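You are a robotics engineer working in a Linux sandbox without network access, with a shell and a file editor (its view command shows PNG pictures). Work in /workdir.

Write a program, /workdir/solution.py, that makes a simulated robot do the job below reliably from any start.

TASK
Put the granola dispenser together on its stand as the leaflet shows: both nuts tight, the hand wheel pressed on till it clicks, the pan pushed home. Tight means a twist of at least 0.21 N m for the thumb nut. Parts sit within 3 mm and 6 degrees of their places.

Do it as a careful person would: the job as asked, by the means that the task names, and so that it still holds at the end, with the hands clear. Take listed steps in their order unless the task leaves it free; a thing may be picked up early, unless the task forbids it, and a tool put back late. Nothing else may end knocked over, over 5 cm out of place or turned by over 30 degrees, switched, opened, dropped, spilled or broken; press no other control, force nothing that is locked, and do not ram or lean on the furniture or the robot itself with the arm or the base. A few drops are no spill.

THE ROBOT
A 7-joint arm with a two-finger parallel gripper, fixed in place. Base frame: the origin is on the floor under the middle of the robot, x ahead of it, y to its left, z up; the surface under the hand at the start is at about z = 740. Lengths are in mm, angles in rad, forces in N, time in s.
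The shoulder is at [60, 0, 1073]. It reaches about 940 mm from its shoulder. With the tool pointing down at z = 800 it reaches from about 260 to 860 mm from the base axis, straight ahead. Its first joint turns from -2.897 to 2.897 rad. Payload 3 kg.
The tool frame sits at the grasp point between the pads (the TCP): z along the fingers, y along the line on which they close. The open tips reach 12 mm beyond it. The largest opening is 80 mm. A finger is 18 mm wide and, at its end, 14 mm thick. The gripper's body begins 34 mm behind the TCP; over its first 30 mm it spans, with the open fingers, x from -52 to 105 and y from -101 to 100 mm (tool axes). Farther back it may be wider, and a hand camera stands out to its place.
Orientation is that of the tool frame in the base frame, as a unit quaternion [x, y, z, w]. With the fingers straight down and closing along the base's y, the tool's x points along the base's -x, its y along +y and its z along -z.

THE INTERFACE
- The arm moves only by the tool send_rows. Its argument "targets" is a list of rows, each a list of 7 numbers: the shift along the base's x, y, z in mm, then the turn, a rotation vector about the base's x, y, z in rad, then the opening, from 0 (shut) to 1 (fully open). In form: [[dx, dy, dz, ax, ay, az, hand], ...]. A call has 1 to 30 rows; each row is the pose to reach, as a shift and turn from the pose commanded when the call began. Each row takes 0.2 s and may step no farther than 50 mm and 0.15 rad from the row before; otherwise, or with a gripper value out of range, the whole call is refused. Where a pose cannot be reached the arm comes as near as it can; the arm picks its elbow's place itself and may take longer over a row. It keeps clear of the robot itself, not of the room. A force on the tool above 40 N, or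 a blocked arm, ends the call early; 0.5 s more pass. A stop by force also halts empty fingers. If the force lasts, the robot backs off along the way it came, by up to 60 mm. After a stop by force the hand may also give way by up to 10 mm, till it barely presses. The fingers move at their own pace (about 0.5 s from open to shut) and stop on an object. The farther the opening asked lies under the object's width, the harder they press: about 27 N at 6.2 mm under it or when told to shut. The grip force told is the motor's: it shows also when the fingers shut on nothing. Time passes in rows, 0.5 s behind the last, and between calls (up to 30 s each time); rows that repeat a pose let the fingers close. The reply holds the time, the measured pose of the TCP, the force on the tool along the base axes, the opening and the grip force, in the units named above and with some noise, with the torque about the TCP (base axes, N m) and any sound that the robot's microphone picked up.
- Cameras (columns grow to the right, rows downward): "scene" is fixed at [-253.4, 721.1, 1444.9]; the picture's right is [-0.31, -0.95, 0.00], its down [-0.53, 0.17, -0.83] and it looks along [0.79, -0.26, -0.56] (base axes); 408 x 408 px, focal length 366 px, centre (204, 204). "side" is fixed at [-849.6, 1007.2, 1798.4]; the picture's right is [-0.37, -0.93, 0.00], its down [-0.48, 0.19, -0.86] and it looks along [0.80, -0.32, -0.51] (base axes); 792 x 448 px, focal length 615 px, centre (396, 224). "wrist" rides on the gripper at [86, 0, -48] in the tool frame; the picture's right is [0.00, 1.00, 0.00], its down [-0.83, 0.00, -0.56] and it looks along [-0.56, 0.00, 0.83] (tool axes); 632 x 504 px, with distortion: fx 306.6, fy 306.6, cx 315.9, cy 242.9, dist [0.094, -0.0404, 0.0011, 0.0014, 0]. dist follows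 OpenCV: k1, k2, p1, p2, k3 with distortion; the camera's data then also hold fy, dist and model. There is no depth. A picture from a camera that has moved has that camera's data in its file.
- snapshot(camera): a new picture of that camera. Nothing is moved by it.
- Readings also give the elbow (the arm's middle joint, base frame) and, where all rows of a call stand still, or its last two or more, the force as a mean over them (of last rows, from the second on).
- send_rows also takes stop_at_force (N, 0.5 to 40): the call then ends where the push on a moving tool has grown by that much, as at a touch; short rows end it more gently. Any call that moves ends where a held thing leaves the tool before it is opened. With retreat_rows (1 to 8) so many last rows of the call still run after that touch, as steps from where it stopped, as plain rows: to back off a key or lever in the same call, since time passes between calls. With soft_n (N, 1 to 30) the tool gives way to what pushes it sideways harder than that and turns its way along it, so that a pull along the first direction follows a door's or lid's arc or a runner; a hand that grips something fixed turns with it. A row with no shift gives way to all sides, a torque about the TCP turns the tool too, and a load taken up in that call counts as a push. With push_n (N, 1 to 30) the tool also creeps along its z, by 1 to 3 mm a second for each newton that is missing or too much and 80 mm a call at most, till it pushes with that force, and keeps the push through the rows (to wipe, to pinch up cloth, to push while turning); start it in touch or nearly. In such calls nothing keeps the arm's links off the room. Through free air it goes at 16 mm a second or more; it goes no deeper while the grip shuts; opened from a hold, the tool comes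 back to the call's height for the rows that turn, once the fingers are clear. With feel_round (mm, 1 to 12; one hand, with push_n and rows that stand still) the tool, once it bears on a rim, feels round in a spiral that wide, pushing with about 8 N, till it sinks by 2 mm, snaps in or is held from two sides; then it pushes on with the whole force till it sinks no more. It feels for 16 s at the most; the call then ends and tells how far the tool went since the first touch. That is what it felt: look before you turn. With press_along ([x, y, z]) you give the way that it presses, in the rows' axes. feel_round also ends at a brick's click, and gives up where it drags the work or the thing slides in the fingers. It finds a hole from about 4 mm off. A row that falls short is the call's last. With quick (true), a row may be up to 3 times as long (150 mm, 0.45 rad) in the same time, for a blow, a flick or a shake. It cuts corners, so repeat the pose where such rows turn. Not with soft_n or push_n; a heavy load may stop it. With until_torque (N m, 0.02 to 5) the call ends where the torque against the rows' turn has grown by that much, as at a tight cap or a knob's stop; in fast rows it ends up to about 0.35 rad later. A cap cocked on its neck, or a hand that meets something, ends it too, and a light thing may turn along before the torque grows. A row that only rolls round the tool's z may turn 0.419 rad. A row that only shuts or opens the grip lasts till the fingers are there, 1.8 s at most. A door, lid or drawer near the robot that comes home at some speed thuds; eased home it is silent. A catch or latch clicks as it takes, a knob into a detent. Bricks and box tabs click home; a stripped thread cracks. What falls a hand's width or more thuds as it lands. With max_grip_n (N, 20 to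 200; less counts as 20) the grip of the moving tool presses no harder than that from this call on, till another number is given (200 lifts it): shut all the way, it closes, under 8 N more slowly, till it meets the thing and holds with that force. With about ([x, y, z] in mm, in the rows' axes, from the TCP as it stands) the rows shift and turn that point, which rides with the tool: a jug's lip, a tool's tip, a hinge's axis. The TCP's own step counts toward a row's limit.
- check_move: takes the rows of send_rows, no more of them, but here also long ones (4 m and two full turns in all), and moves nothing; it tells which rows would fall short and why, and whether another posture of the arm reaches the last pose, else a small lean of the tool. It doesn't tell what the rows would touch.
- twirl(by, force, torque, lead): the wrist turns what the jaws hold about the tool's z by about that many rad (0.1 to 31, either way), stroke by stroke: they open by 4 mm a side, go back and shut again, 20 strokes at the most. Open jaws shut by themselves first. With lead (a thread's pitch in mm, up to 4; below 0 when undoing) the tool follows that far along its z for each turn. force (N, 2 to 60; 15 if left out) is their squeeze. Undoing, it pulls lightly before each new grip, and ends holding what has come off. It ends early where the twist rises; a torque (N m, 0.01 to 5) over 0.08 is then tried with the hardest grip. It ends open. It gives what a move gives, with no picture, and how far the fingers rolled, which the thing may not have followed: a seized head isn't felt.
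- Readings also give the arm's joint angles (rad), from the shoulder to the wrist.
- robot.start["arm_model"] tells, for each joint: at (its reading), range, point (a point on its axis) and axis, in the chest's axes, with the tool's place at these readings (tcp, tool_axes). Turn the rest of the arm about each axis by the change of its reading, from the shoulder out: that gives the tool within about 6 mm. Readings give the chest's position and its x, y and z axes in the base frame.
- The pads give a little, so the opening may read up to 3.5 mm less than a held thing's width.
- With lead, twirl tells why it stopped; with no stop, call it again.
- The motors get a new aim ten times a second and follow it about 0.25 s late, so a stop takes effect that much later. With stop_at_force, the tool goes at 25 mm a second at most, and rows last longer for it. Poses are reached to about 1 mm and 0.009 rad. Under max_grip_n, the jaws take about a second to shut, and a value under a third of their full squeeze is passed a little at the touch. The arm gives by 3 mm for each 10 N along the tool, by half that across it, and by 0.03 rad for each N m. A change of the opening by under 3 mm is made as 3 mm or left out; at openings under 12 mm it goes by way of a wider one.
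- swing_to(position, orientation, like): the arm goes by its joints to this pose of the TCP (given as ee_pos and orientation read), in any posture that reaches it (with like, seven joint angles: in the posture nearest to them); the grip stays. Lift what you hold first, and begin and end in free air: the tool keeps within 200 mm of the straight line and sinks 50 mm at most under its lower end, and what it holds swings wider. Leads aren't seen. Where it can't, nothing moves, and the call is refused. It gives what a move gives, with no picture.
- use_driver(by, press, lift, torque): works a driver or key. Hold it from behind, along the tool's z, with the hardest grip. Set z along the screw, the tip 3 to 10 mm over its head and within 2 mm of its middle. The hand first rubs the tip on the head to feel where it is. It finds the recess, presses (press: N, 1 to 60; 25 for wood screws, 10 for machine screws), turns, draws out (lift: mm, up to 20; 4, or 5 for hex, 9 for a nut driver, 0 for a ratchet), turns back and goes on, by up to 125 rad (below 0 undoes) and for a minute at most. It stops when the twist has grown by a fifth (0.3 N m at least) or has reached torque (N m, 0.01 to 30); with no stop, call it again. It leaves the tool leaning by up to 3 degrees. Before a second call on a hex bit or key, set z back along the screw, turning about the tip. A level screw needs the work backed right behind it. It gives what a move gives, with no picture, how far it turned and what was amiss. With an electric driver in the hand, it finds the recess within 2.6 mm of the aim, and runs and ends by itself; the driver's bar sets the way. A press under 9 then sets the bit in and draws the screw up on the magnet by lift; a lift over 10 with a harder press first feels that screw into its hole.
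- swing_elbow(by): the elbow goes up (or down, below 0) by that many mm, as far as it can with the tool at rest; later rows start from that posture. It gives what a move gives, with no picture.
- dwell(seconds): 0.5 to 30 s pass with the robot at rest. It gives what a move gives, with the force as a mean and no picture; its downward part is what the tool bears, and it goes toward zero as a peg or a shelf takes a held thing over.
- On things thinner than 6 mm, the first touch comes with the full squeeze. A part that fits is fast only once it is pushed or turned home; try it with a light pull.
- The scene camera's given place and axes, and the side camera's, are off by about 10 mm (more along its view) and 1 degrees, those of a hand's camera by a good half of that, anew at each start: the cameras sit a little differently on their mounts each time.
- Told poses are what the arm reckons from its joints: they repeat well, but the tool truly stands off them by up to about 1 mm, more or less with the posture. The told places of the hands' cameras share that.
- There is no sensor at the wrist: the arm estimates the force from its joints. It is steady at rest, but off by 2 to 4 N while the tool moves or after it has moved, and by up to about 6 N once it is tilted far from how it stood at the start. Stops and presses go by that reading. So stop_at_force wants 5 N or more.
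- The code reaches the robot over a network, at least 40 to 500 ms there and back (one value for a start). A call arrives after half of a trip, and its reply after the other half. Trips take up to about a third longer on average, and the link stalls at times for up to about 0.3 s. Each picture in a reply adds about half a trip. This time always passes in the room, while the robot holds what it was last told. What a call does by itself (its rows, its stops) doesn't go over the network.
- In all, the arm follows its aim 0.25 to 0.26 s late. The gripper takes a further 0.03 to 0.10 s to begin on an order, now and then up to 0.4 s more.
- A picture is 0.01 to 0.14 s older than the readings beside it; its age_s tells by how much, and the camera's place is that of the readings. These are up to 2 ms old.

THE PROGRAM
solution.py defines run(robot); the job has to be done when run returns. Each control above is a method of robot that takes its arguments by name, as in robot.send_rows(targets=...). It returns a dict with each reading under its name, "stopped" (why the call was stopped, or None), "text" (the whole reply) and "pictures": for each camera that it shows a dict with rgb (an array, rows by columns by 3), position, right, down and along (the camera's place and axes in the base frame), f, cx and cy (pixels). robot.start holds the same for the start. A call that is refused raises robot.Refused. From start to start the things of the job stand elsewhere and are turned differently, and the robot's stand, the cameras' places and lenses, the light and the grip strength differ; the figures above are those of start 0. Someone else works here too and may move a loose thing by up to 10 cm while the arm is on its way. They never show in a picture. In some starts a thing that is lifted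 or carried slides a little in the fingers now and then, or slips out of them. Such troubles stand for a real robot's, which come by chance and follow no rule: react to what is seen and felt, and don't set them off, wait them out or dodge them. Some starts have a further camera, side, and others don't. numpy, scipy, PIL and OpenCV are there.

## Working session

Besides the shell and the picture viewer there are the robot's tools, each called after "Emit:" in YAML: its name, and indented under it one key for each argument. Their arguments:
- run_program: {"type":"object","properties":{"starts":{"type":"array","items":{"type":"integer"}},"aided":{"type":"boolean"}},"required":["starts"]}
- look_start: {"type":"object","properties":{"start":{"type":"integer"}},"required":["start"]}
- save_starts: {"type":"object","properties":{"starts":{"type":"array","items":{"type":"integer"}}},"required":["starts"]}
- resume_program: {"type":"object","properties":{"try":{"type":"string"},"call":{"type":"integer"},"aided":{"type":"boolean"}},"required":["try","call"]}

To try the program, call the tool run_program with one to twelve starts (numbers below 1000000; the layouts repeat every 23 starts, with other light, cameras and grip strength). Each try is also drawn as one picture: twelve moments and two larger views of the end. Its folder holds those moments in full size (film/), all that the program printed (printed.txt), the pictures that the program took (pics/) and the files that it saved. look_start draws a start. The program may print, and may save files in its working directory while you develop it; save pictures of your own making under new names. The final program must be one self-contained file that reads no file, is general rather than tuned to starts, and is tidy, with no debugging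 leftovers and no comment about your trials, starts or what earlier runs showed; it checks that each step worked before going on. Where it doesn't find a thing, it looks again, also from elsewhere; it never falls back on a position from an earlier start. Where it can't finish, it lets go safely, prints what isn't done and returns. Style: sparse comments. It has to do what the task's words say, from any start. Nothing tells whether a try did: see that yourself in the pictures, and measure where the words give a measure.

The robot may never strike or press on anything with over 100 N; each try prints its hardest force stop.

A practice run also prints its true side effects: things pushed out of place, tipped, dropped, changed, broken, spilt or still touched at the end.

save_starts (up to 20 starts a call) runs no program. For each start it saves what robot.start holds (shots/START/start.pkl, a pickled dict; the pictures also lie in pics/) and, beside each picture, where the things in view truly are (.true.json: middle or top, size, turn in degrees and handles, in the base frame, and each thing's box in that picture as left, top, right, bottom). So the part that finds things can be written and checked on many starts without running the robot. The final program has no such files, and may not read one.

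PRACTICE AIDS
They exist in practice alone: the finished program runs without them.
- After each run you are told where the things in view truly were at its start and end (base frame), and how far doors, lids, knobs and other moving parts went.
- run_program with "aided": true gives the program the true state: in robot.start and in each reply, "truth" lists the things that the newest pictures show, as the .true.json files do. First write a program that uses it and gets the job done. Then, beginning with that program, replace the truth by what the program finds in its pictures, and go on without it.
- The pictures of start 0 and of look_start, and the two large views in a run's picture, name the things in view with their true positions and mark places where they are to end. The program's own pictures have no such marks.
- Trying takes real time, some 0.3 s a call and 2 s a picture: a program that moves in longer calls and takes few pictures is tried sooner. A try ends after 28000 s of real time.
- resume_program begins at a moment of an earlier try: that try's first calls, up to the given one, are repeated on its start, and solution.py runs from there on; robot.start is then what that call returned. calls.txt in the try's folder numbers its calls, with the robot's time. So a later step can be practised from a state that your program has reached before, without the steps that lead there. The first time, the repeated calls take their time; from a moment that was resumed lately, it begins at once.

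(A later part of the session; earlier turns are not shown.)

View /workdir/runs/031_start79/film.png

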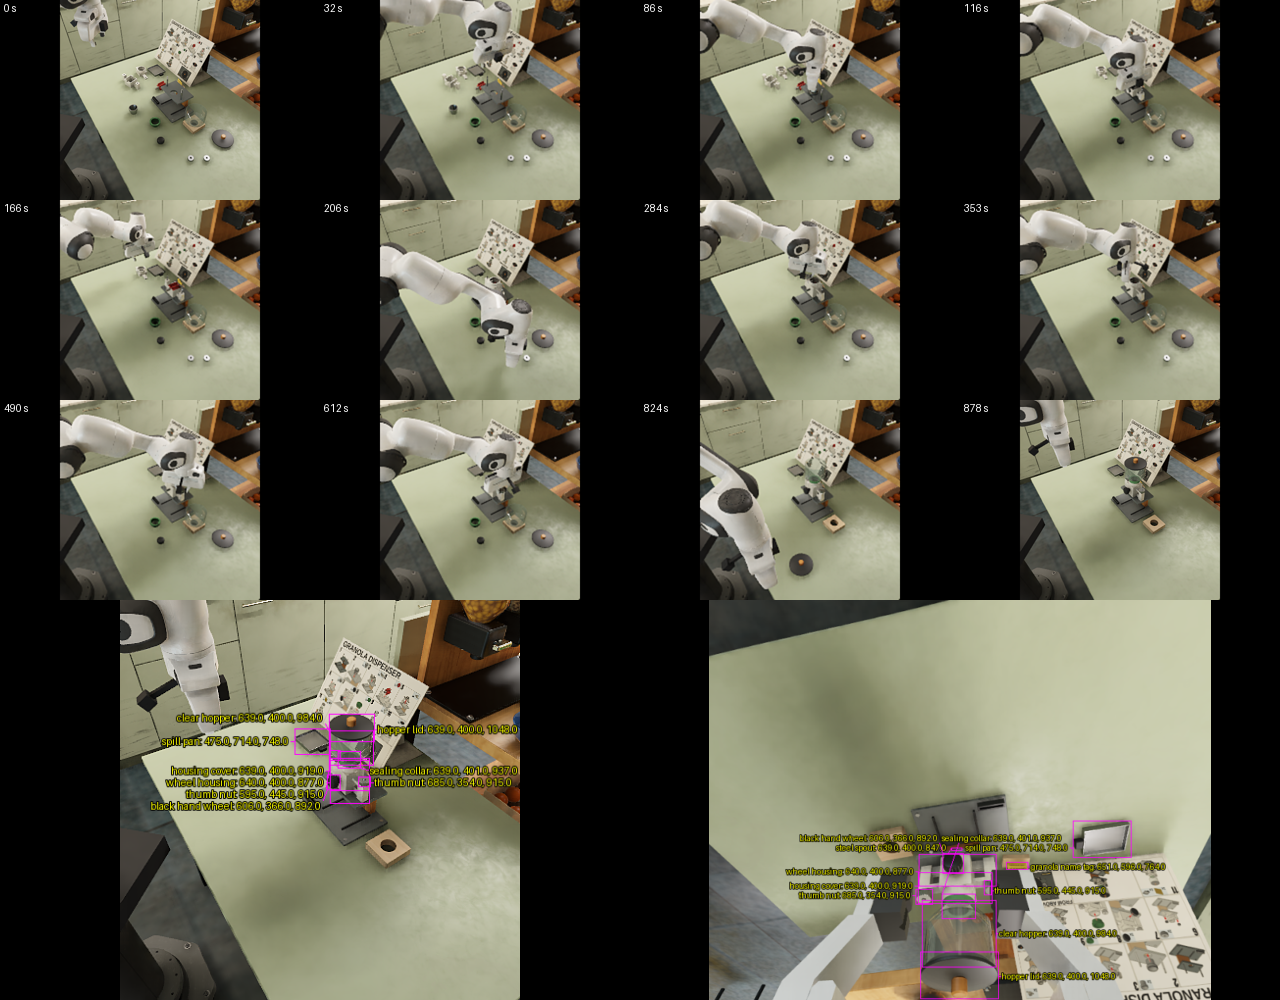

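```bash
cd /workdir; cat src/a_head.py src/b_solid.py src/c_parts.py
```

```text
"""Assembles the granola dispenser in the order of its leaflet. Lengths are in mm."""
from contextlib import suppress
from copy import copy
from functools import cache, cached_property
from itertools import product, tee

import cv2
import numpy as np
from scipy import ndimage
from scipy.spatial import ConvexHull
from scipy.spatial.transform import Rotation

TABLE = 740.0
X, Y, Z = np.eye(3)


# ---------------------------------------------------------------- frames

def unit(v):
    v = np.asarray(v, float)
    return v / np.maximum(np.linalg.norm(v, axis=-1, keepdims=True), 1e-12)


def shift(x=0.0, y=0.0, z=0.0):
    T = np.eye(4)
    T[:3, 3] = x, y, z
    return T


def turn(vector):
    T = np.eye(4)
    T[:3, :3] = cv2.Rodrigues(np.asarray(vector, float))[0]
    return T


def nudge(six):
    return shift(*six[:3]) @ turn(six[3:6])


def level(x, y, z, yaw):
    return shift(x, y, z) @ turn(Z * yaw)


def inv(T):
    I = np.eye(4)
    I[:3, :3] = T[:3, :3].T
    I[:3, 3] = -T[:3, :3].T @ T[:3, 3]
    return I


def apply(T, points):
    return np.asarray(points, float) @ T[:3, :3].T + T[:3, 3]


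def rotvec(T):
    return Rotation.from_matrix(T[:3, :3]).as_rotvec()


def yaw_of(T):
    return np.arctan2(T[1, 0], T[0, 0])


def wrap(angle):
    return (angle + np.pi) % (2 * np.pi) - np.pi


def gap(A, B):
    """Distance and angle between two poses."""
    return np.linalg.norm(A[:3, 3] - B[:3, 3]), np.linalg.norm(rotvec(inv(A) @ B))


# ---------------------------------------------------------------- solids

def line_points(a, b, step):
    n = max(1, int(np.linalg.norm(b - a) / step + 0.37))
    points = a + (np.arange(n)[:, None] + 0.5) / n * (b - a)
    return points, np.tile(unit(b - a), (n, 1))


def circle_points(r, z, step):
    n = max(12, int(2 * np.pi * r / step))
    a = np.arange(n) * 2 * np.pi / n
    return np.c_[r * np.cos(a), r * np.sin(a), np.full(n, z)], np.c_[-np.sin(a), np.cos(a), np.zeros(n)]


class Box:
    drawn = False

    def __init__(self, xs, ys, zs, colour, frame=np.eye(4)):
        self.lo, self.hi = np.sort(np.array([xs, ys, zs], float)).T
        self.colour, self.frame, self.lines = colour, frame, {}

    def edges(self, eye, step):
        if step not in self.lines:
            self.lines[step] = []
            for k in range(3):
                for u in (self.lo, self.hi):
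                    for v in (self.lo, self.hi):
                        a = self.lo.copy()
                        a[k - 1], a[k - 2] = u[k - 1], v[k - 2]
                        b = a.copy()
                        b[k] = self.hi[k]
                        self.lines[step].append(line_points(a, b, step))
        return self.lines[step]

    def cast(self, eye, rays):
        rays = np.where(np.abs(rays) < 1e-9, 1e-9, rays)
        a, b = (self.lo - eye) / rays, (self.hi - eye) / rays
        near = np.minimum(a, b)
        t = near.max(1)
        t[(t > np.maximum(a, b).min(1)) | (t < 0)] = np.inf
        return t, np.eye(3)[near.argmax(1)]

    def distance(self, points):
        out = np.maximum(self.lo - points, points - self.hi)
        return np.linalg.norm(np.maximum(out, 0), axis=1) + np.minimum(out.max(1), 0)


class Lathe:
    """A profile of (radius, z) turned about z."""
    drawn = False

    def __init__(self, profile, colour, frame=np.eye(4)):
        self.profile, self.colour, self.frame = np.array(profile, float), colour, frame
        self.lo = np.array([-1, -1, 0]) * self.profile[:, 0].max() + Z * self.profile[:, 1].min()
        self.hi = np.array([1, 1, 0]) * self.profile[:, 0].max() + Z * self.profile[:, 1].max()

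    def segments(self):
        return zip(self.profile[:-1], self.profile[1:])

    def edges(self, eye, step):
        found = [circle_points(r, z, step) for r, z in self.profile if r > 0]
        for (r0, z0), (r1, z1) in self.segments():
            if abs(z1 - z0) > 2:
                c = (r0 + (r1 - r0) / (z1 - z0) * (eye[2] - z0)) / max(np.hypot(*eye[:2]), 1e-6)
                for side in (-1, 1) if abs(c) < 1 else ():
                    a = np.arctan2(eye[1], eye[0]) + side * np.arccos(c)
                    out = np.array([np.cos(a), np.sin(a), 0])
                    found.append(line_points(out * r0 + Z * z0, out * r1 + Z * z1, step))
        return found

    def cast(self, eye, rays):
        best, normal = np.full(len(rays), np.inf), np.zeros((len(rays), 3))
        with np.errstate(all='ignore'):
            for (r0, z0), (r1, z1) in self.segments():
                if abs(z1 - z0) < 0.1:
                    roots = [(z0 - eye[2]) / rays[:, 2]]
                else:
                    slope = (r1 - r0) / (z1 - z0)
                    r = r0 + slope * (eye[2] - z0)
                    a = rays[:, 0] ** 2 + rays[:, 1] ** 2 - (slope * rays[:, 2]) ** 2
                    b = rays[:, :2] @ eye[:2] - r * slope * rays[:, 2]
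                    root = np.sqrt(b * b - a * (eye[:2] @ eye[:2] - r * r))
                    roots = [(-b - root) / a, (-b + root) / a]
                for t in roots:
                    p = eye + t[:, None] * rays
                    r = np.hypot(p[:, 0], p[:, 1])
                    if len(roots) == 1:
                        hit = (r - r0) * (r - r1) <= 0
                    else:
                        hit = (p[:, 2] - z0) * (p[:, 2] - z1) <= 0
                    hit &= (t > 0) & (t < best)
                    best[hit] = t[hit]
                    normal[hit] = unit(np.c_[p[hit, :2] / r[hit, None] * (z1 - z0), np.full(hit.sum(), r0 - r1)])
        return best, normal

    def distance(self, points):
        p = np.c_[np.hypot(points[:, 0], points[:, 1]), points[:, 2]]
        best, inside = np.full(len(p), np.inf), np.zeros(len(p), bool)
        for a, b in self.segments():
            t = np.clip((p - a) @ (b - a) / ((b - a) @ (b - a)), 0, 1)
            best = np.minimum(best, np.linalg.norm(p - a - t[:, None] * (b - a), axis=1))
            if a[1] != b[1]:
                r = a[0] + (p[:, 1] - a[1]) * (b[0] - a[0]) / (b[1] - a[1])
                inside ^= ((a[1] > p[:, 1]) != (b[1] > p[:, 1])) & (p[:, 0] < r)
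        return np.where(inside, -best, best)


class Hole:
    """The rim of a bore: an edge that hides nothing."""
    drawn = True

    def __init__(self, x, y, z, r):
        self.r, self.frame = r, shift(x, y, z)

    def edges(self, eye, step):
        return [circle_points(self.r, 0, step)]


def rod(r, z0, z1, colour, frame=np.eye(4)):
    return Lathe([(0, z0), (r, z0), (r, z1), (0, z1)], colour, frame)


def walls(xs, ys, zs, thick, colour):
    return [Box((xs[0], xs[0] + thick), ys, zs, colour), Box((xs[1] - thick, xs[1]), ys, zs, colour),
            Box(xs, (ys[0], ys[0] + thick), zs, colour), Box(xs, (ys[1] - thick, ys[1]), zs, colour)]


def moved(solids, T):
    copies = [copy(solid) for solid in solids]
    for solid in copies:
        solid.frame = T @ solid.frame
    return copies


def cast(things, eye, rays):
    """Depth, normal and colour where the rays first meet one of the (solids, pose) pairs."""
    depth, normal = np.full(len(rays), np.inf), np.zeros((len(rays), 3))
    colour = np.full(len(rays), 'table', dtype='U8')
    for solids, T in things:
        for solid in solids:
            if solid.drawn:
                continue
            F = T @ solid.frame
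            to_middle = apply(F, (solid.lo + solid.hi) / 2) - eye
            near = np.flatnonzero(to_middle @ to_middle - (rays @ to_middle) ** 2
                                  < np.sum((solid.hi - solid.lo) ** 2) / 4 + 1)
            if len(near):
                t, n = solid.cast(apply(inv(F), eye), rays[near] @ F[:3, :3])
                hit = t < depth[near]
                depth[near[hit]], normal[near[hit]], colour[near[hit]] = t[hit], n[hit] @ F[:3, :3].T, solid.colour
    return depth, normal, colour


def edge_points(solids, eye, step):
    points, tangents, drawn = [], [], []
    for solid in solids:
        for p, t in solid.edges(apply(inv(solid.frame), eye), step):
            points.append(apply(solid.frame, p))
            tangents.append(t @ solid.frame[:3, :3].T)
            drawn.append(np.full(len(p), solid.drawn))
    return np.vstack(points), np.vstack(tangents), np.concatenate(drawn)


def visible_edges(solids, eye, step, others=()):
    """Points and tangents of the edges seen from the eye; all in the frame of the solids."""
    points, tangents, drawn = edge_points(solids, eye, step)
    own, n = [(solids, np.eye(4))], len(points)
    reach = np.linalg.norm(points - eye, axis=1)
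    across = unit(np.cross(tangents, points - eye))
    rays = unit(np.vstack([points, points + 0.3 * across, points - 0.3 * across]) - eye)
    depth, normal, _ = cast(own, eye, rays)
    depth, normal = np.minimum(depth, 1e5).reshape(3, n), normal.reshape(3, n, 3)
    sharp = (np.abs(depth[1] - depth[2]) > 3) | (np.abs(np.sum(normal[1] * normal[2], 1)) < 0.85)
    keep = (depth[0] > reach - 1) & (depth[1:].min(0) > reach - 7) & (sharp | drawn)
    keep &= np.abs(np.sum(tangents * rays[:n], 1)) < 0.97
    keep = np.flatnonzero(keep)
    for side in (-1.5, 1.5) if others else ():
        hidden = cast(others, eye, unit(points[keep] + side * across[keep] - eye))[0] < reach[keep] - 2
        keep = keep[~hidden]
    return points[keep], tangents[keep]


# ---------------------------------------------------------------- the parts
# Each frame lies under the part's middle; the stand's x points to its right, its y to its back.

BASE_TOP, SHELF_TOP, STUD_X, STUD_TOP = 7.5, 114.4, 64.0, 183.0
SLOT_X, SLOT_Y, SLOT_TOP, COLUMN_Y = -89.0, -62.0, 23.5, 54.0
PADDLE_AXIS, SHAFT_END = 21.0, 52.0


def both(a):
    return -a, a


def stand_solids():
    solids = [Box((-123.6, 94.3), (-75.3, 77.3), (0, BASE_TOP), 'grey'),
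              Box(both(79.9), (-32.5, 71.7), (104.7, SHELF_TOP), 'grey'), Hole(0, 0, SHELF_TOP, 19.8),
              Box(both(44.6), (COLUMN_Y, 71.5), (BASE_TOP, 104.7), 'orange')]
    solids += walls((SLOT_X - 29.7, SLOT_X + 29.7), (SLOT_Y - 6.3, SLOT_Y + 6.3), (BASE_TOP, SLOT_TOP), 3.85, 'black')
    for k in (-1, 1):
        solids += [rod(3.9, SHELF_TOP, STUD_TOP, 'steel', shift(k * STUD_X)),
                   Box((k * 46, k * 50.8), (-49.1, COLUMN_Y), (BASE_TOP, 13.9), 'black')]
    return solids


def housing_solids():
    solids = []
    for k in (-1, 1):
        wall = (k * 25.6, k * 29)
        solids += [Box((k * 26.1, k * 29.4), both(29), (0, 44), 'white'), Box(both(29.4), wall, (0, 30.2), 'white'),
                   Box((6.8, 29.4), wall, (0, 44), 'white'), Box((-6.8, -29.4), wall, (0, 44), 'white'),
                   Box((k * 53.8, k * 74.4), both(10.3), (0, 44), 'white'), Hole(k * STUD_X, 0, 44, 4.8),
                   Box((k * 29.4, k * 53.8), both(4), (0, 19), 'white')]
    return solids


def cover_solids():
    solids = [Box(both(29.3), both(29), (0, 23.1), 'white'), Hole(0, 0, 23.1, 18.7),
              Lathe([(28.8, 23.1), (28.8, 40), (24.4, 40), (24.4, 23.1), (28.8, 23.1)], 'white')]
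    for k in (-1, 1):
        solids += [Box((k * 29.3, k * 74.8), both(9.9), (0, 7.6), 'white'), Hole(k * STUD_X, 0, 7.6, 4.8)]
    return solids


def paddle_solids():
    axis = shift(z=PADDLE_AXIS) @ turn(X * np.pi / 2)
    return [rod(6, -31, SHAFT_END, 'steel', axis), rod(8.7, -23.7, 23.7, 'red', axis)] + [
        Box(both(23.2), both(1.3), both(23.7), 'red', axis @ turn(Z * k * np.pi / 3)) for k in range(3)]


def tube(profile, colour):
    return [Lathe(profile + profile[:1], colour)]


SOLIDS = {
    'stand': stand_solids(),
    'leaflet': [Box(both(210), (0, 3), (0, 297), 'white', turn(X * -0.5))],
    'spout': tube([(15.8, 0), (18.5, 0), (18.5, 26.8), (24, 26.8), (24, 40), (21.3, 40), (15.8, 26.8)], 'steel'),
    'housing': housing_solids(),
    'paddle': paddle_solids(),
    'cover': cover_solids(),
    'nut': tube([(4.2, 0), (8, 0), (8, 4.5), (14.2, 4.5), (14.2, 14), (13.3, 15), (4.2, 15)], 'steel'),
    'wheel': [Lathe([(0, 0), (10.9, 0), (10.9, 9.5), (18.3, 9.5), (18.3, 21), (16.4, 23.5), (3, 25.2), (0, 25.5)], 'black')],
    'collar': tube([(20.5, 0), (23.1, 0), (23.1, 13.9), (28.5, 13.9), (28.5, 23), (21.8, 23), (20.5, 21.4)], 'green'),
    'hopper': [Lathe([(19.4, 0), (19.4, 21.3), (52, 47.8), (52, 111.8), (51.9, 111.8), (51.9, 47.9),
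                      (19.3, 21.4), (19.3, 0), (19.4, 0)], 'clear'), Hole(0, 0, 111.8, 52)],
    'drainer': [Box(both(42), both(42), (0, 22.2), 'wood')],
    'lid': [Lathe([(0, 0), (46.3, 0), (46.3, 7.6), (54, 7.6), (54, 10.8), (10.9, 15.4), (0, 15.4)], 'black'),
            rod(10.9, 15.4, 32, 'orange')],
    'tag': [Box(both(25), both(2), (0, 40), 'yellow')],
    'block': [Box(both(35), both(18), (0, 13.2), 'wood')],
    'pan': walls(both(45), both(50), (0, 13), 2.5, 'steel') + [
        Box(both(45), both(50), (0, 2), 'steel'), Box(both(13), (-69.6, -50), (2.2, 14.5), 'black')],
}

ROUND = ('spout', 'nut', 'wheel', 'collar', 'hopper', 'lid')
REPEATS = {'housing': 2, 'cover': 2, 'tag': 2, 'block': 2, 'drainer': 4}

# How far from upright a part that has fallen may come to rest, in degrees about its x.
TIPS = {'spout': (78, 180), 'nut': (36, 90, 180), 'wheel': (52, 90, 180), 'collar': (69, 90, 180),
        'hopper': (12, 24, 36, 46, 56, 68, 79, 90, 180), 'tag': (20, 45, 70, 90), 'housing': (90, 180),
        'cover': (90, 180), 'paddle': (-65,), 'lid': (154, 180), 'pan': (90, 180)}

# The tag and the hopper wait in wooden blocks, this far above the table.
HOLDERS = {'tag': 'block', 'hopper': 'drainer'}
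PERCH = {'tag': 4.0, 'hopper': 3.0}
SOUGHT = {holder: SOLIDS[holder] + moved(SOLIDS[part], shift(z=PERCH[part])) for part, holder in HOLDERS.items()}


def kind(name):
    return name.split()[-1]


@cache
def corners(name):
    return edge_points(SOLIDS[kind(name)], Z * 1e4, 1.5)[0]


def middle(name):
    return (corners(name).min(0) + corners(name).max(0)) / 2 * Z


def lowest(name, pose):
    return apply(pose, corners(name))[:, 2].min()


def lying(name, tip, axis=X):
    """A part tipped by this angle, resting on z = 0 with its middle over the origin."""
    T = turn(axis * tip) @ shift(*-middle(name))
    return shift(z=-lowest(name, T)) @ T


def finger_solids(opening):
    """The fingers in the tool's frame, a little oversize."""
    solids = []
    for k in (-1, 1):
        at = shift(y=k * opening / 2)
        solids += [Box(both(9.5), (0, k * 15), (-6, 12), 'hand', at),
                   Box(both(11), (k * 4, k * 16), (-44, 0), 'hand', at @ shift(z=-3) @ turn(X * k * 0.36)),
                   Box(both(11), (0, k * 27), (-45, -28), 'hand', at)]
    return solids
```

```bash
cd /workdir; cat src/d_view.py src/e_fit.py src/e_seek.py
```

```text
# ---------------------------------------------------------------- pictures

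def camera_pose(picture):
    T = shift(*picture['position'])
    u, _, v = np.linalg.svd(np.array([picture['right'], picture['down'], picture['along']], float).T)
    T[:3, :3] = u @ v
    return T


class View:
    """A picture of the hand camera, with the poses of the camera and the tool."""

    def __init__(self, picture, tool_pose, camera, opening):
        self.rgb, self.tool, self.camera, self.opening = picture['rgb'], tool_pose, camera, opening
        self.image, self.maps = self.rgb.astype(np.float32), {}
        self.focal = np.array([picture['f'], picture.get('fy', picture['f'])])
        self.centre = np.array([picture['cx'], picture['cy']])
        self.dist = np.array(picture.get('dist', np.zeros(5)), float)

    def place_camera(self, camera):
        self.camera = camera
        self.__dict__.pop('fingers', None)

    def project(self, points):
        """Pixels of points given in the camera's frame."""
        z = np.maximum(points[..., 2], 1.0)
        x, y = np.clip(points[..., 0] / z, -1.4, 1.4), np.clip(points[..., 1] / z, -1.2, 1.2)
        k1, k2, p1, p2, k3 = self.dist
        r2 = x * x + y * y
        radial = 1 + r2 * (k1 + r2 * (k2 + r2 * k3))
        uv = np.stack([x * radial + 2 * p1 * x * y + p2 * (r2 + 2 * x * x),
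                       y * radial + p1 * (r2 + 2 * y * y) + 2 * p2 * x * y], -1)
        return uv * self.focal + self.centre - 0.5

    def inside(self, uv, margin=6):
        return np.all((uv > margin) & (uv < np.array(self.rgb.shape[1::-1]) - 1 - margin), -1)

    def normals(self, points, tangents):
        uv = self.project(points)
        along = unit(self.project(points + 0.2 * tangents) - uv)
        return uv, np.stack([-along[..., 1], along[..., 0]], -1)

    @cached_property
    def fingers(self):
        """The pixels that the fingers cover."""
        mask = np.zeros(self.rgb.shape[:2], np.uint8)
        for box in finger_solids(self.opening):
            corners = np.array(list(product(*zip(box.lo, box.hi))))
            uv = self.project(apply(inv(self.camera) @ self.tool @ box.frame, corners))
            cv2.fillConvexPoly(mask, cv2.convexHull(np.round(uv).astype(np.int32)), 1)
        return cv2.dilate(mask, np.ones((5, 5))) > 0

    @cached_property
    def edge_maps(self):
        """How near each pixel lies to an edge, for eight directions of the edge's normal."""
        log = cv2.GaussianBlur(np.log(self.image + 50), (0, 0), 0.9)
        gx, gy = (cv2.Sobel(log, cv2.CV_32F, k, 1 - k) for k in (1, 0))
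        maps = []
        for a in np.arange(8) * np.pi / 8:
            across = np.linalg.norm(gx * np.cos(a) + gy * np.sin(a), axis=2)
            along = np.linalg.norm(gy * np.cos(a) - gx * np.sin(a), axis=2)
            edge = np.clip((across - 1.5 * along - 0.06) / 0.3, 0, 1).astype(np.float32)
            maps.append(cv2.GaussianBlur(cv2.dilate(edge, np.ones((3, 3))), (0, 0), 1.3))
        return np.array(maps)

    def find_edges(self, uv, normal, reach):
        """Offset along each normal to the likeliest edge, and that edge's strength."""
        s = np.arange(-reach - 3, reach + 3.1, 0.5)
        along = np.c_[normal[:, 1], -normal[:, 0]]
        profile = 0
        for k in (-1.5, 0, 1.5):
            at = ((uv + k * along)[:, None] + s[:, None] * normal[:, None]).astype(np.float32)
            profile = profile + cv2.remap(self.image, at[..., 0], at[..., 1], cv2.INTER_CUBIC,
                                          borderMode=cv2.BORDER_REPLICATE) / 3
        slope = ndimage.gaussian_filter1d(profile, 1.3, axis=1, order=1, mode='nearest') * 2
        g = np.linalg.norm(slope, axis=2) / (profile.mean((1, 2))[:, None] + 60) * 160
        peak = (g[:, 1:-1] >= g[:, :-2]) & (g[:, 1:-1] > g[:, 2:]) & (np.abs(s[1:-1]) <= reach)
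        merit = peak * np.minimum(g[:, 1:-1], 12 + 0.2 * g[:, 1:-1]) * np.exp(-(s[1:-1] / reach) ** 2 * 1.5)
        i, rows = merit.argmax(1) + 1, np.arange(len(uv))
        a, b, c = g[rows, i - 1], g[rows, i], g[rows, i + 1]
        offset = s[i] + 0.25 * np.clip((a - c) / np.minimum(a - 2 * b + c, -1e-6), -1, 1)
        return offset, np.where(merit.max(1) > 0, b, 0)


# ---------------------------------------------------------------- fitting shapes to pictures

ON_TABLE = np.array([8, 8, 0.3, 0.002, 0.002, 0.15])
LOOSE = np.array([8, 8, 8, 0.15, 0.15, 0.15])
IN_HAND = np.array([1.5, 1.5, 1.5, 0.02, 0.02, 0.02])
SEATED = np.array([1, 1, 1, 0.02, 0.02, 0.02])
FIXED = np.array([0.4, 0.4, 0.25, 0.0005, 0.0005, 0.002])


def outline(solids, pose, view, camera, others, step):
    """The visible edges of a thing: their points, pixels and normals in the picture."""
    to_camera = inv(camera) @ pose
    points, tangents = visible_edges(solids, inv(to_camera)[:3, 3], step, [(s, inv(pose) @ T) for s, T in others])
    uv, normal = view.normals(apply(to_camera, points), tangents @ to_camera[:3, :3].T)
    seen = view.inside(uv) & (apply(to_camera, points)[:, 2] > 20)
    seen[seen] = ~view.fingers[tuple(np.round(uv[seen]).astype(int).T[::-1])]
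    return points[seen], uv[seen], normal[seen]


def fit(solids, guess, views, spread, others=(), reaches=(6, 4, 2.5, 2), step=3.0, play=None):
    """The pose that lays a thing's edges on those in the pictures, and the share of them that is found there.

    spread is the doubt about the guess, in the thing's frame. With play, the doubt about the camera's
    mount, the views' cameras are corrected as well.
    """
    weight = 1 / np.r_[spread, np.full(6, 1e-6) if play is None else play] ** 2
    state, cameras = np.zeros(12), [view.camera for view in views]
    for reach in reaches:
        pose, rows = guess @ nudge(state[:6]), []
        for view, camera in zip(views, cameras):
            camera = camera @ nudge(state[6:])
            points, uv, normal = outline(solids, pose, view, camera, others, step)
            if len(points) < 4:
                continue
            to_camera = inv(camera) @ pose
            seen = apply(to_camera, points)
            slope = np.stack([np.sum((view.project(seen + 0.01 * e) - uv) * normal, 1) for e in (X, Y, Z)], 1) * 100
            own = slope @ to_camera[:3, :3]
            rows.append(np.c_[own, np.cross(points, own), -slope, -np.cross(seen, slope),
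                              np.transpose(view.find_edges(uv, normal, reach))])
        if not rows:
            return guess, 0.0
        rows = np.vstack(rows)
        coarse = np.maximum(1, 0.28 * np.linalg.norm(rows[:, :3], axis=1))
        J, offset, strength = rows[:, :12] / coarse[:, None], rows[:, 12] / coarse, rows[:, 13]
        change = np.zeros(12)
        for _ in range(8):
            w = np.clip((strength - 1.5) / 6, 0, 1) / (1 + ((offset - J @ change) / (reach / 4)) ** 2)
            change = np.linalg.solve(J.T @ (J * w[:, None]) + np.diag(weight), J.T @ (w * offset) - weight * state)
        state += change
    if play is not None:
        for view in views:
            view.place_camera(view.camera @ nudge(state[6:]))
    found = (np.abs(offset - J @ change) < 0.9) & (strength > 2.5)
    return guess @ nudge(state[:6]), found.sum() / (len(found) + 6)


# ---------------------------------------------------------------- finding things

# Log red/green, log blue/green and log brightness against the table's: means, then spreads.
COLOURS = {
    'table': (0, 0, 0, 0.035, 0.045, 0.45), 'red': (1.15, 0.1, -1.25, 0.42, 0.18, 0.9),
    'yellow': (0.28, -0.76, -0.15, 0.11, 0.25, 0.65), 'wood': (0.26, -0.05, -0.3, 0.075, 0.11, 0.55),
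    'green': (-0.45, -0.26, -0.8, 0.12, 0.13, 0.9), 'white': (0.08, 0.16, 0.05, 0.055, 0.075, 0.6),
    'black': (0.07, 0.2, -1.55, 0.09, 0.1, 0.42), 'orange': (0.55, -0.38, -0.6, 0.13, 0.18, 0.8),
    'steel': (0.04, 0.2, -0.4, 0.07, 0.1, 1.1), 'grey': (0.03, 0.22, -0.72, 0.055, 0.065, 0.42),
    'clear': (-0.01, 0.1, -0.27, 0.08, 0.1, 0.45),
}

# The patch by which a thing is spotted: colour, height and radius.
MARKS = {
    'stand': ('grey', 40, 70), 'spout': ('steel', 35, 22), 'housing': ('white', 28, 42), 'paddle': ('red', 25, 20),
    'cover': ('white', 22, 38), 'nut': ('steel', 13, 12), 'wheel': ('black', 20, 16), 'collar': ('green', 20, 26),
    'drainer': ('wood', 18, 36), 'lid': ('black', 11, 45), 'block': ('yellow', 26, 20), 'pan': ('steel', 5, 40),
    'hopper': ('clear', 52, 52), 'tag': ('yellow', 10, 22),
}


def tints(rgb):
    log = np.log(rgb + 4) - 0.35 * np.log(275 - rgb)
    return np.stack([log[..., 0] - log[..., 1], log[..., 2] - log[..., 1], log[..., 1]], -1)


def likeness(tint, colour):
    mean, spread = np.split(np.array(COLOURS[colour]), 2)
    return np.exp(-0.5 * np.sum(((tint - mean) / spread) ** 2, -1))


def pixels(view, points):
    uv = view.project(apply(inv(view.camera), points))
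    u, v = np.clip(np.round(uv).astype(int), 0, np.array(view.rgb.shape[1::-1]) - 1).T
    return u.T, v.T, view.inside(uv, 2)


def unhidden(view, points, others):
    eye = view.camera[:3, 3]
    u, v, seen = pixels(view, points)
    seen &= ~view.fingers[v, u]
    seen[seen] = cast(others, eye, unit(points[seen] - eye))[0] > np.linalg.norm(points[seen] - eye, axis=1)
    return seen


def colour_marks(solids, pose, view, others, table, offsets=np.zeros((1, 3))):
    """For points on a thing, shifted by each offset: how far the picture has their colour and not the table's."""
    box = np.vstack([apply(s.frame, [s.lo, s.hi]) for s in solids if not s.drawn])
    aims = apply(pose, np.random.default_rng(0).uniform(box.min(0), box.max(0), (200, 3)))
    eye = view.camera[:3, 3]
    rays = unit(aims - eye)
    depth, _, colour = cast([(solids, pose)], eye, rays)
    points, colour = eye + rays[depth < np.inf] * depth[depth < np.inf, None], colour[depth < np.inf]
    seen, marks = unhidden(view, points, others), [np.zeros((len(offsets), 3))]
    for name in set(colour[seen]):
        u, v, _ = pixels(view, points[seen & (colour == name)] + offsets[:, None])
        marks.append(table.colour_map(view, name)[v, u])
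    return np.hstack(marks)


def judge(solids, guess, views, others, table, spread=ON_TABLE, **options):
    """Fits a thing, and marks the fit from 0 to 1 by edges and colours. The spread is in the room's axes."""
    place = shift(*guess[:3, 3])
    pose, share = fit(moved(solids, inv(place) @ guess), place, views, spread, others, **options)
    pose = pose @ inv(place) @ guess
    colours = np.hstack([colour_marks(solids, pose, view, others, table) for view in views]).mean()
    return pose, share * min(1, colours / 0.55)


class Tabletop:
    """The table's tint in the hand camera, and its outline."""

    def __init__(self, views):
        self.tint = np.median(np.vstack([tints(view.image[:250:4, ::4]).reshape(-1, 3) for view in views]), 0)
        grid = np.mgrid[-600:1400:8, -1200:1200:8, 0:1][..., 0].transpose(1, 2, 0) + Z * TABLE
        bare = np.zeros(grid.shape[:2], bool)
        for view in views:
            u, v, seen = pixels(view, grid)
            bare |= seen & (likeness(tints(cv2.blur(view.image, (5, 5))[v, u]) - self.tint, 'table') > 0.08)
        labels, _ = ndimage.label(ndimage.binary_opening(bare, iterations=3))
        largest = labels == np.bincount(labels[labels > 0]).argmax()
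        self.sides = ConvexHull(grid[largest][:, :2]).equations

    def margin(self, points):
        return -np.max(points[..., :2] @ self.sides[:, :2].T + self.sides[:, 2], -1)

    def colour_map(self, view, colour):
        if colour not in view.maps:
            tint = tints(view.image) - self.tint
            like = likeness(tint, colour)
            view.maps[colour] = like / (like + 0.05 + (colour != 'clear') * likeness(tint, 'table'))
        return view.maps[colour]


def spots(kind, views, others, table, centre, radius, count):
    """The places on the table with most of a thing's colour, each with the view that shows it best."""
    colour, height, size = MARKS[kind]
    step = max(4, size / 5)
    span = np.arange(-radius, radius + step, step)
    grid = np.stack(np.meshgrid(span + centre[0], span + centre[1], [TABLE + height]), -1)[:, :, 0]
    points, votes, weights = grid.reshape(-1, 3), [], []
    for view in views:
        u, v, seen = pixels(view, points)
        eye = view.camera[:3, 3]
        ground = eye + (points - eye) * (eye[2] - TABLE) / (eye[2] - TABLE - height)
        seen[seen] = table.margin(ground[seen]) > 12
        seen[seen] = unhidden(view, ground[seen], others)
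        tint = tints(view.image[v, u]) - table.tint
        like = likeness(tint, colour)
        vote = like / (like + 0.15 + likeness(tint, 'table')) * seen
        inner, outer, share = (ndimage.gaussian_filter(a.reshape(grid.shape[:2]), k * size / step, mode='constant')
                               for a, k in ((vote, 0.55), (vote, 1.6), (seen * 1.0, 0.7)))
        votes.append(inner - 0.8 * outer)
        weights.append(share ** 3 / np.linalg.norm(grid - view.camera[:3, 3], axis=2))
    score, found = np.max(votes, 0), []
    while len(found) < count and score.max() > 0.03:
        p = np.unravel_index(score.argmax(), score.shape)
        found.append((np.r_[grid[p][:2], TABLE], views[np.argmax([w[p] for w in weights])]))
        score[np.linalg.norm(grid - grid[p], axis=2) < size + 10] = 0
    return found


def ledges(name, views, others, stand):
    """Places all over the stand's base and shelf, each with a view that shows it."""
    _, height, size = MARKS[name]
    found = []
    for box in SOLIDS['stand'][:2]:
        xs, ys = (np.linspace(a + 12, b - 12, int((b - a) / (1.2 * size + 12)) + 1) for a, b in zip(box.lo, box.hi[:2]))
        points = apply(stand, list(product(xs, ys, box.hi[2:])))
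        seen = np.array([unhidden(view, points + height * Z, others) for view in views])
        found += [(point, views[shown.argmax()]) for point, shown in zip(points, seen.T) if shown.any()]
    return found


def lattice(span, pitch, u=X, v=Y):
    line = np.linspace(-span, span, 2 * int(span / pitch) + 1)
    return (line[:, None, None] * u + line[:, None] * v).reshape(-1, 3)


def ranked(solids, views, others, table, poses, offsets, step):
    """The poses, each at its best offset, by how well their edges and colours meet the pictures'."""
    found = []
    for pose in poses:
        score = 0
        for view in views:
            points, _, normal = outline(solids, pose, view, view.camera, others, step)
            u, v, seen = pixels(view, apply(pose, points) + offsets[:, None])
            way = np.round(np.arctan2(normal[:, 1], normal[:, 0]) / np.pi * 8).astype(int) % 8
            score += (view.edge_maps[way, v, u] * seen).sum(1) / (seen.sum(1) + 8)
            score += colour_marks(solids, pose, view, others, table, offsets).mean(1)
        found.append((score.max(), shift(*offsets[score.argmax()]) @ pose))
    return [pose for _, pose in sorted(found, key=lambda f: -f[0])]


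def rough_poses(solids, view, others, table, spot, span, rests):
    poses = [shift(*spot) @ rest for rest in rests]
    return ranked(solids, [view], others, table, poses, lattice(span, max(2.5, span / 9)), max(4, span / 5))


def rests_of(name, fallen=False):
    """The ways in which a thing may rest on the table."""
    ways = [(0, X)] + [(tip, X) for tip in TIPS.get(name, ()) * fallen] + [(90, Y)] * (fallen and name in ('tag', 'pan'))
    rests = []
    for tip, axis in ways:
        step = min(0.2, 5.5 / MARKS[name][2]) + 0.1 * (tip != 0)
        yaws = [0] if name in ROUND else np.arange(0, 2 * np.pi / REPEATS.get(name, 1), step)
        yaws = np.arange(0, 2 * np.pi, step) if tip % 180 else yaws
        rests += [turn(Z * yaw) @ lying(name, np.radians(tip), axis) for yaw in yaws]
    return rests


def seek_in_hand(solids, view, others, table, in_hand):
    """How a part lies in the fingers, where it may have slid or pivoted, and the share of its edges found."""
    def refined(guess):
        return fit(solids, guess, [view], IN_HAND, others, (10, 6, 4, 3, 2), 1.5)

    fits = [refined(view.tool @ in_hand)]
    if fits[0][1] < 0.7:
        poses = [view.tool @ turn(Y * a) @ in_hand for a in np.arange(-0.5, 0.51, 0.025)]
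        offsets = lattice(12, 0.9, view.tool[:3, 0], view.tool[:3, 2])
        fits += map(refined, ranked(solids, [view], others, table, poses, offsets, 3)[:5])
    pose, share = max(fits, key=lambda f: f[1] + 0.05 * (f is fits[0]) - 0.5 * gap(f[0], view.tool @ in_hand)[1])
    return inv(view.tool) @ pose, share


def seek_edge_on(view, table, in_hand):
    """How far the tag has slid in the fingers. Held by its faces, it shows only where its yellow strip ends."""
    tag = view.tool @ in_hand
    eye = apply(inv(tag), view.camera[:3, 3])
    ahead = unit((middle('tag') - eye) * [1, 0, 1])
    aside = np.cross(Y, ahead)
    slopes = np.arange(-0.6, 0.6, 0.001)
    u, v, _ = pixels(view, apply(tag, eye * [1, 0, 1] + (ahead + slopes[:, None] * aside) * np.linalg.norm(middle('tag') - eye)))
    tint = tints(cv2.blur(view.image, (3, 3))[v, u]) - table.tint
    runs, count = ndimage.label(ndimage.binary_closing(tint[:, 0] - tint[:, 1] > 0.5, iterations=25))
    if not count:
        return in_hand
    ends = slopes[runs == np.bincount(runs[runs > 0]).argmax()][[0, -1]]
    slides = lattice(14, 0.2, X, Z)
    rays = slides[:, None] + np.array(list(product(both(25), [0], (0, 40)))) - eye
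    seen = (rays @ aside) / (rays @ ahead)
    misfit = np.hypot(seen.min(1) - ends[0], seen.max(1) - ends[1]) + 0.001 * np.linalg.norm(slides, axis=1)
    return in_hand @ shift(*slides[misfit.argmin()]) if misfit.min() < 0.025 else in_hand


def exposed(solids, pose, views, others):
    """The length of a thing's visible edges in the pictures."""
    return sum(len(np.unique(outline(solids, pose, view, view.camera, others, 1)[1] // 2, axis=0)) for view in views)


def shaft_out(pose, views, others, table):
    """The paddle's pose, turned so that the long end of its shaft lies where the pictures show one."""
    shaft, *vanes = SOLIDS['paddle']
    end, body = [rod(6, 34, SHAFT_END, 'steel', shaft.frame)], [rod(6, -36, 36, 'steel', shaft.frame), *vanes]
    return ranked(end, views, [*others, (body, pose)], table, [pose, pose @ turn(Z * np.pi)], np.zeros((1, 3)), 1)[0]


def top_up(pose, views):
    """The tag's pose, turned so that its printed half is its top."""
    band = np.mgrid[-20:21:1.5, 0:1, 26:33][:, :, 0].T
    over = shift(*middle('tag')) @ turn(Y * np.pi) @ shift(*-middle('tag'))

    def contrast(T, view):
        facing = unit(apply(inv(T), view.camera[:3, 3]))[1]
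        u, v, _ = pixels(view, apply(T, band + 2 * np.sign(facing) * Y))
        return np.abs(np.diff(view.image[v, u, 1])).mean() * abs(facing)

    return max(pose, pose @ over, key=lambda T: sum(contrast(T, view) for view in views))


def seek(name, views, others, table, places, rests):
    """The best pose of a thing near one of the places, and a mark from 0 to 1 for it."""
    solids, size = SOUGHT.get(name, SOLIDS[name]), MARKS[name][2]
    best, best_mark = None, 0.0
    for spot, view in places:
        for guess in rough_poses(solids, view, others, table, spot, 0.7 * size + 6, rests)[:3]:
            pose, mark = judge(solids, guess, views, others, table, step=max(3, size / 14))
            if mark > best_mark and clearance(placed(pose, body_balls(solids)), others, 0, 0) > -4:
                best, best_mark = pose, mark
        if best_mark > 0.7:
            break
    return best, best_mark


def seek_closely(name, views, others, table, poses):
    """As seek, in close views of a part that is near one of the poses, but may lean or lie on something."""
    solids, size = SOLIDS[name], MARKS[name][2]
    pitch = max(2, size / 12)
    offsets = np.vstack([lattice(5 * pitch, pitch) + Z * z for z in np.arange(0, 24, pitch)])
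    guesses, fits = ranked(solids, views, others, table, poses, offsets, max(3, size / 6)), []
    upright = [guess for guess in guesses[6:] if guess[2, 2] > 0.999]
    for guess in guesses[:6] + upright[:2]:
        for spread, lift, bonus in ((LOOSE, 0, 0), (ON_TABLE, TABLE - lowest(name, guess), 0.04)):
            if lift > -5:
                pose, mark = judge(solids, shift(z=lift) @ guess, views, others, table, spread,
                                   reaches=(12, 8, 5, 3, 2, 2), step=max(1.5, size / 16))
                fits.append((pose, mark + bonus))
    # The true pose accounts for the most edges. The pan's inner ones, which tell its top, are faint.
    power = 0.9 if name == 'pan' else 0.5
    best = max(fits, key=lambda f: f[1] * exposed(solids, f[0], views, others) ** power)[0]
    return best, max(mark for pose, mark in fits if np.linalg.norm(apply(pose - best, middle(name))) < 4)


def seek_leaflet(views, stand, table):
    """The leaflet's board is an obstacle behind the work. It is brighter just inside its border than outside."""
    board = SOLIDS['leaflet'][0]
    half, along, up = board.hi[0], np.linspace(-1, 1, 17), np.linspace(15, 120, 4)
    inner, outer = (apply(board.frame, [(half * a, 0, -k) for a in along]
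                          + [(side * (half + k), 0, h) for side in (-1, 1) for h in up]) for k in (-7, 7))
    offsets = np.mgrid[-500:500:10, 60:400:7, 0:1].reshape(3, -1).T
    offsets = offsets[table.margin(apply(stand, offsets)) > 20]
    lights = [np.log(cv2.blur(view.image.min(2), (3, 3)) + 20) for view in views]
    found = []
    for yaw in np.arange(-0.4, 0.41, 0.04):
        contrast, seen = 0, 1e-6
        for view, light in zip(views, lights):
            (u, v, a), (s, t, b) = (pixels(view, apply(stand, apply(turn(Z * yaw), p) + offsets[:, None]))
                                    for p in (inner, outer))
            clear = a & b & ~view.fingers[v, u] & ~view.fingers[t, s]
            contrast, seen = contrast + np.clip(light[v, u] - light[t, s], -0.3, 0.3) * clear, seen + clear
        score = np.mean(contrast / seen, 1)
        found.append((score.max(), stand @ level(*offsets[score.argmax()], yaw)))
    fits = [fit(SOLIDS['leaflet'], guess, views, ON_TABLE, [(SOLIDS['stand'], stand)], (8, 5, 3), 8)
            for _, guess in sorted(found, key=lambda f: -f[0])[:5]]
    return max(fits, key=lambda f: f[1])[0]
```

```bash
cd /workdir; cat src/f_arm.py src/g_move.py
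```

```text
# ---------------------------------------------------------------- the arm's geometry

def tool(point, heading, tilt=0.0):
    """A tool pose: the hand camera looks along the heading and the fingers lean that way by tilt."""
    return shift(*point) @ turn(Z * heading) @ turn(Y * (np.pi - tilt))


def back(T, distance):
    return T @ shift(z=-distance)


def raised(T, height):
    return shift(z=height) @ T


def skin(xs, ys, zs, r, step=11):
    """Balls of radius r that line a box."""
    axes = [np.linspace(a + r, b - r, max(2, int((b - a - 2 * r) / step + 1.8))) for a, b in (xs, ys, zs)]
    grid = np.stack(np.meshgrid(*axes, indexing='ij'), -1)
    shell = np.ones(grid.shape[:3], bool)
    shell[1:-1, 1:-1, 1:-1] = False
    return np.c_[grid[shell], np.full(shell.sum(), r)]


def hand_balls():
    camera = skin(both(13), both(13), (-28, 0), 4)
    camera[:, :3] = apply(shift(86, 0, -48) @ turn(Y * -0.596), camera[:, :3])
    balls = [skin(both(21), both(102), (-64, -34), 6), skin(both(27), both(100), (-100, -64), 12, 18),
             skin((-52, -20), both(19), (-88, -36), 5), camera]
    balls.append([(x, 0, -92 + (x - 25) * 0.42, 9) for x in range(30, 90, 10)])
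    balls.append([(30 * np.cos(a), 30 * np.sin(a), -112, 15) for a in np.arange(12) * np.pi / 6])
    balls.append([(0, 0, z, 46) for z in range(-140, -240, -22)] + [(0, -62, -120, 28), (0, 60, -100, 15)])
    return np.vstack(balls)


def finger_balls(opening):
    balls = [(x, opening / 2 + y, z, 3) for x in (-6, 0, 6) for y in (3, 11) for z in (9, 3, -3)]
    balls += [(x, opening / 2 + y, z, 5) for x in (-5.5, 5.5) for y, z in ((13, -11), (16, -19), (20, -27))]
    balls = np.array(balls, float)
    return np.vstack([balls, balls * [1, -1, 1, 1]])


def body_balls(solids):
    points = edge_points(solids, Z * 1e4, 10)[0]
    return np.c_[points, np.ones(len(points))]


def placed(T, balls):
    return np.c_[apply(T, balls[:, :3]), balls[:, 3]]


HAND = hand_balls()


class Kinematics:
    def __init__(self, start):
        model = start['arm_model']
        chest = shift(*start['chest position'])
        chest[:3, :3] = np.array(start['chest axes']).T
        self.zero = np.array(model['at'])
        self.low, self.high = np.array(model['range']).T + [[0.04], [-0.04]]
        self.points, self.axes = apply(chest, model['point']), unit(model['axis']) @ chest[:3, :3].T
        self.home = shift(*model['tcp'])
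        self.home[:3, :3] = Rotation.from_matrix(np.array(model['tool_axes']).T).as_matrix()
        self.home = chest @ self.home
        self.shoulder = self.points[0]

    def forward(self, q):
        """The tool's pose, and each joint's point and axis."""
        T, points, axes = np.eye(4), np.empty((7, 3)), np.empty((7, 3))
        for i in range(7):
            points[i], axes[i] = T[:3, :3] @ self.points[i] + T[:3, 3], T[:3, :3] @ self.axes[i]
            step = turn(self.axes[i] * (q[i] - self.zero[i]))
            step[:3, 3] = self.points[i] - step[:3, :3] @ self.points[i]
            T = T @ step
        return T @ self.home, points, axes

    def azimuth(self, point):
        return np.arctan2(point[1] - self.shoulder[1], point[0] - self.shoulder[0])

    def around(self, azimuth, radius, z):
        return np.array([self.shoulder[0] + radius * np.cos(azimuth), self.shoulder[1] + radius * np.sin(azimuth), z])

    def stretch(self, T):
        """The least distance from shoulder to wrist for this tool pose."""
        flange = T[:3, 3] - 207 * T[:3, 2] - self.shoulder
        along = flange @ T[:3, 2]
        return np.hypot(along, np.linalg.norm(flange - along * T[:3, 2]) - 88)

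    def within_reach(self, T, limit=700):
        inward = -unit(np.r_[T[:2, 3] - self.shoulder[:2], 0])
        for _ in range(12):
            T = shift(*inward * max(0, self.stretch(T) - limit)) @ T
        return T

    def solve(self, T, seed=None):
        """Joint angles for a pose, elbow up unless a seed is given; None if there are none."""
        if self.stretch(T) > 718:
            return None
        if seed is None:
            azimuth = self.azimuth(T[:3, 3] - 207 * T[:3, 2])
            roll = wrap(azimuth - np.arctan2(-T[0, 1], T[1, 1]) + 0.785) - 0.785
            seed = np.array([azimuth, 0.4, 0, 1.8, 0, 0.9, roll])
        q = np.array(seed, float)
        for _ in range(80):
            now, points, axes = self.forward(q)
            error = np.r_[(T[:3, 3] - now[:3, 3]) / 300, cv2.Rodrigues(T[:3, :3] @ now[:3, :3].T)[0][:, 0]]
            if np.abs(error).max() < 5e-4:
                return q
            J = np.vstack([np.cross(axes, now[:3, 3] - points).T / 300, axes.T]) * [1, 1, 0.25, 1, 1, 1, 1]
            step = J.T @ np.linalg.solve(J @ J.T + 2e-4 * np.eye(6), error) * [1, 1, 0.25, 1, 1, 1, 1]
            q = np.clip(q + step / max(1, np.abs(step).max() / 0.3), self.low, self.high)
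        return None

    def balls(self, q, on_tool):
        T, points, axes = self.forward(q)
        wrist, elbow, flange = points[4], points[3], T[:3, 3] - 207 * T[:3, 2]
        links = [wrist, (wrist + flange) / 2] + [wrist + k * (elbow - wrist) for k in (0.6, 0.75, 0.9, 1)]
        links += [wrist + 72 * axes[5] + k * (elbow - wrist) for k in (0, 0.15, 0.3, 0.45)]
        return np.vstack([placed(T, on_tool), np.c_[links, np.full(len(links), 58)]])


def clearance(balls, things, limit=60.0, floor=TABLE):
    """The least distance from the balls to the floor and to the (solids, pose) pairs."""
    least = min(limit, (balls[:, 2] - balls[:, 3]).min() - floor)
    low = balls[balls[:, 2] - balls[:, 3] < TABLE + 340 + limit]
    for solids, T in things:
        close = low[np.linalg.norm(low[:, :2] - T[:2, 3], axis=1) < 360]
        for solid in solids:
            if solid.drawn or not len(close):
                continue
            local = apply(inv(T @ solid.frame), close[:, :3])
            near = np.maximum(solid.lo - local, local - solid.hi).max(1) - close[:, 3] < least
            if near.any():
                least = min(least, (solid.distance(local[near]) - close[near, 3]).min())
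    return least


# ---------------------------------------------------------------- moving

class Failed(Exception):
    """A step that didn't work."""


class Slipped(Failed):
    """The held part has left the fingers."""


class Lost(Failed):
    """A part is nowhere to be seen."""


def blend(A, B, k):
    T = turn(rotvec(B @ inv(A)) * k) @ A
    T[:3, 3] = A[:3, 3] + (B[:3, 3] - A[:3, 3]) * k
    return T


def paced(poses, step, swing):
    """Resamples a run of poses into rows that speed up and slow down gently."""
    lengths = [max(d / step, a / swing) for d, a in map(gap, poses[:-1], poses[1:])]
    marks = np.r_[0, np.cumsum(np.maximum(lengths, 1e-6))]
    ramp = 3 if step > 8 else 1
    n = int(marks[-1] + ramp) if marks[-1] > 1 / ramp else 1
    speed = np.minimum(1, (np.minimum(np.arange(n), np.arange(n)[::-1]) + 1) / ramp)
    rows = []
    for s in np.cumsum(speed) / speed.sum() * marks[-1]:
        i = min(np.searchsorted(marks, s), len(poses) - 1)
        rows.append(blend(poses[i - 1], poses[i], (s - marks[i - 1]) / (marks[i] - marks[i - 1])))
    return rows


class Arm:
    """Keeps the measured pose, the commanded one (aim), and the hand camera's told and true mounts."""

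    def __init__(self, robot):
        self.robot, self.kin, self.grip, self.clicked = robot, Kinematics(robot.start), 1.0, False
        self.note(robot.start)
        self.told_mount = self.mount = inv(self.pose) @ camera_pose(robot.start['pictures']['wrist'])

    def note(self, reply):
        self.reply = reply
        self.pose = shift(*reply['ee_pos'])
        self.pose[:3, :3] = Rotation.from_quat(reply['orientation']).as_matrix()
        self.aim = self.pose
        self.joints, self.opening = np.array(reply['joint angles']), reply['opening']
        self.force, self.twist = np.array(reply['contact_force']), reply['wrist_torque'][2]
        self.listen(reply)
        if 'left the tool' in (reply.get('stopped') or ''):
            raise Slipped('it slipped out of the fingers')
        return reply

    def listen(self, reply):
        heard = reply['text'].partition('heard:')[2]
        self.clicked |= 'snap' in heard or 'click' in heard

    def send(self, poses, **options):
        """Runs through the poses; False if the arm was stopped or fell short."""
        for first in range(0, len(poses), 30):
            part = poses[first:first + 30]
            rows = [[*map(float, T[:3, 3] - self.aim[:3, 3]), *map(float, rotvec(T @ inv(self.aim))), self.grip]
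                    for T in part]
            try:
                reply = self.note(self.robot.send_rows(targets=rows, **options))
            except self.robot.Refused as refusal:
                raise Failed(f'a move was refused ({refusal})')
            distance, angle = gap(self.pose, part[-1])
            if reply['stopped'] or ('out of reach' in reply['text'] and distance > 3):
                return False
            if np.linalg.norm(self.force) > 4 and 'push_n' not in options:
                self.aim = part[-1]
            elif distance < 1.6 and angle < 0.02:
                self.aim = blend(part[-1], self.pose, 0.25)
        return True

    def line(self, T, step=20.0, **options):
        return self.send(paced([self.aim, T], step, min(0.1, step / 80)), **options)

    def set_opening(self, opening, **options):
        self.grip = float(np.clip(opening / 80, 0, 1))
        self.send([self.aim] * 3, **options)

    def roll(self, opening, start, angle, **options):
        """Sets the opening, goes to the start and turns about the tool's z."""
        self.grip = opening / 80
        steps = np.linspace(0, angle, int(abs(angle) / 0.37) + 2)
        lead = [self.aim] + paced([self.aim, start], 8, 0.1)
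        return self.send(lead + [start @ turn(Z * a) for a in steps[1:]], **options)

    def take_posture(self, joints):
        try:
            self.note(self.robot.swing_to(position=self.aim[:3, 3].tolist(), like=joints.tolist(),
                                          orientation=Rotation.from_matrix(self.aim[:3, :3]).as_quat().tolist()))
        except self.robot.Refused:
            pass

    def snapshot(self):
        reply = self.robot.snapshot(camera='wrist')
        self.listen(reply)
        picture = reply['pictures']['wrist']
        self.pose = camera_pose(picture) @ inv(self.told_mount)
        return View(picture, self.pose, self.pose @ self.mount, self.opening)
```

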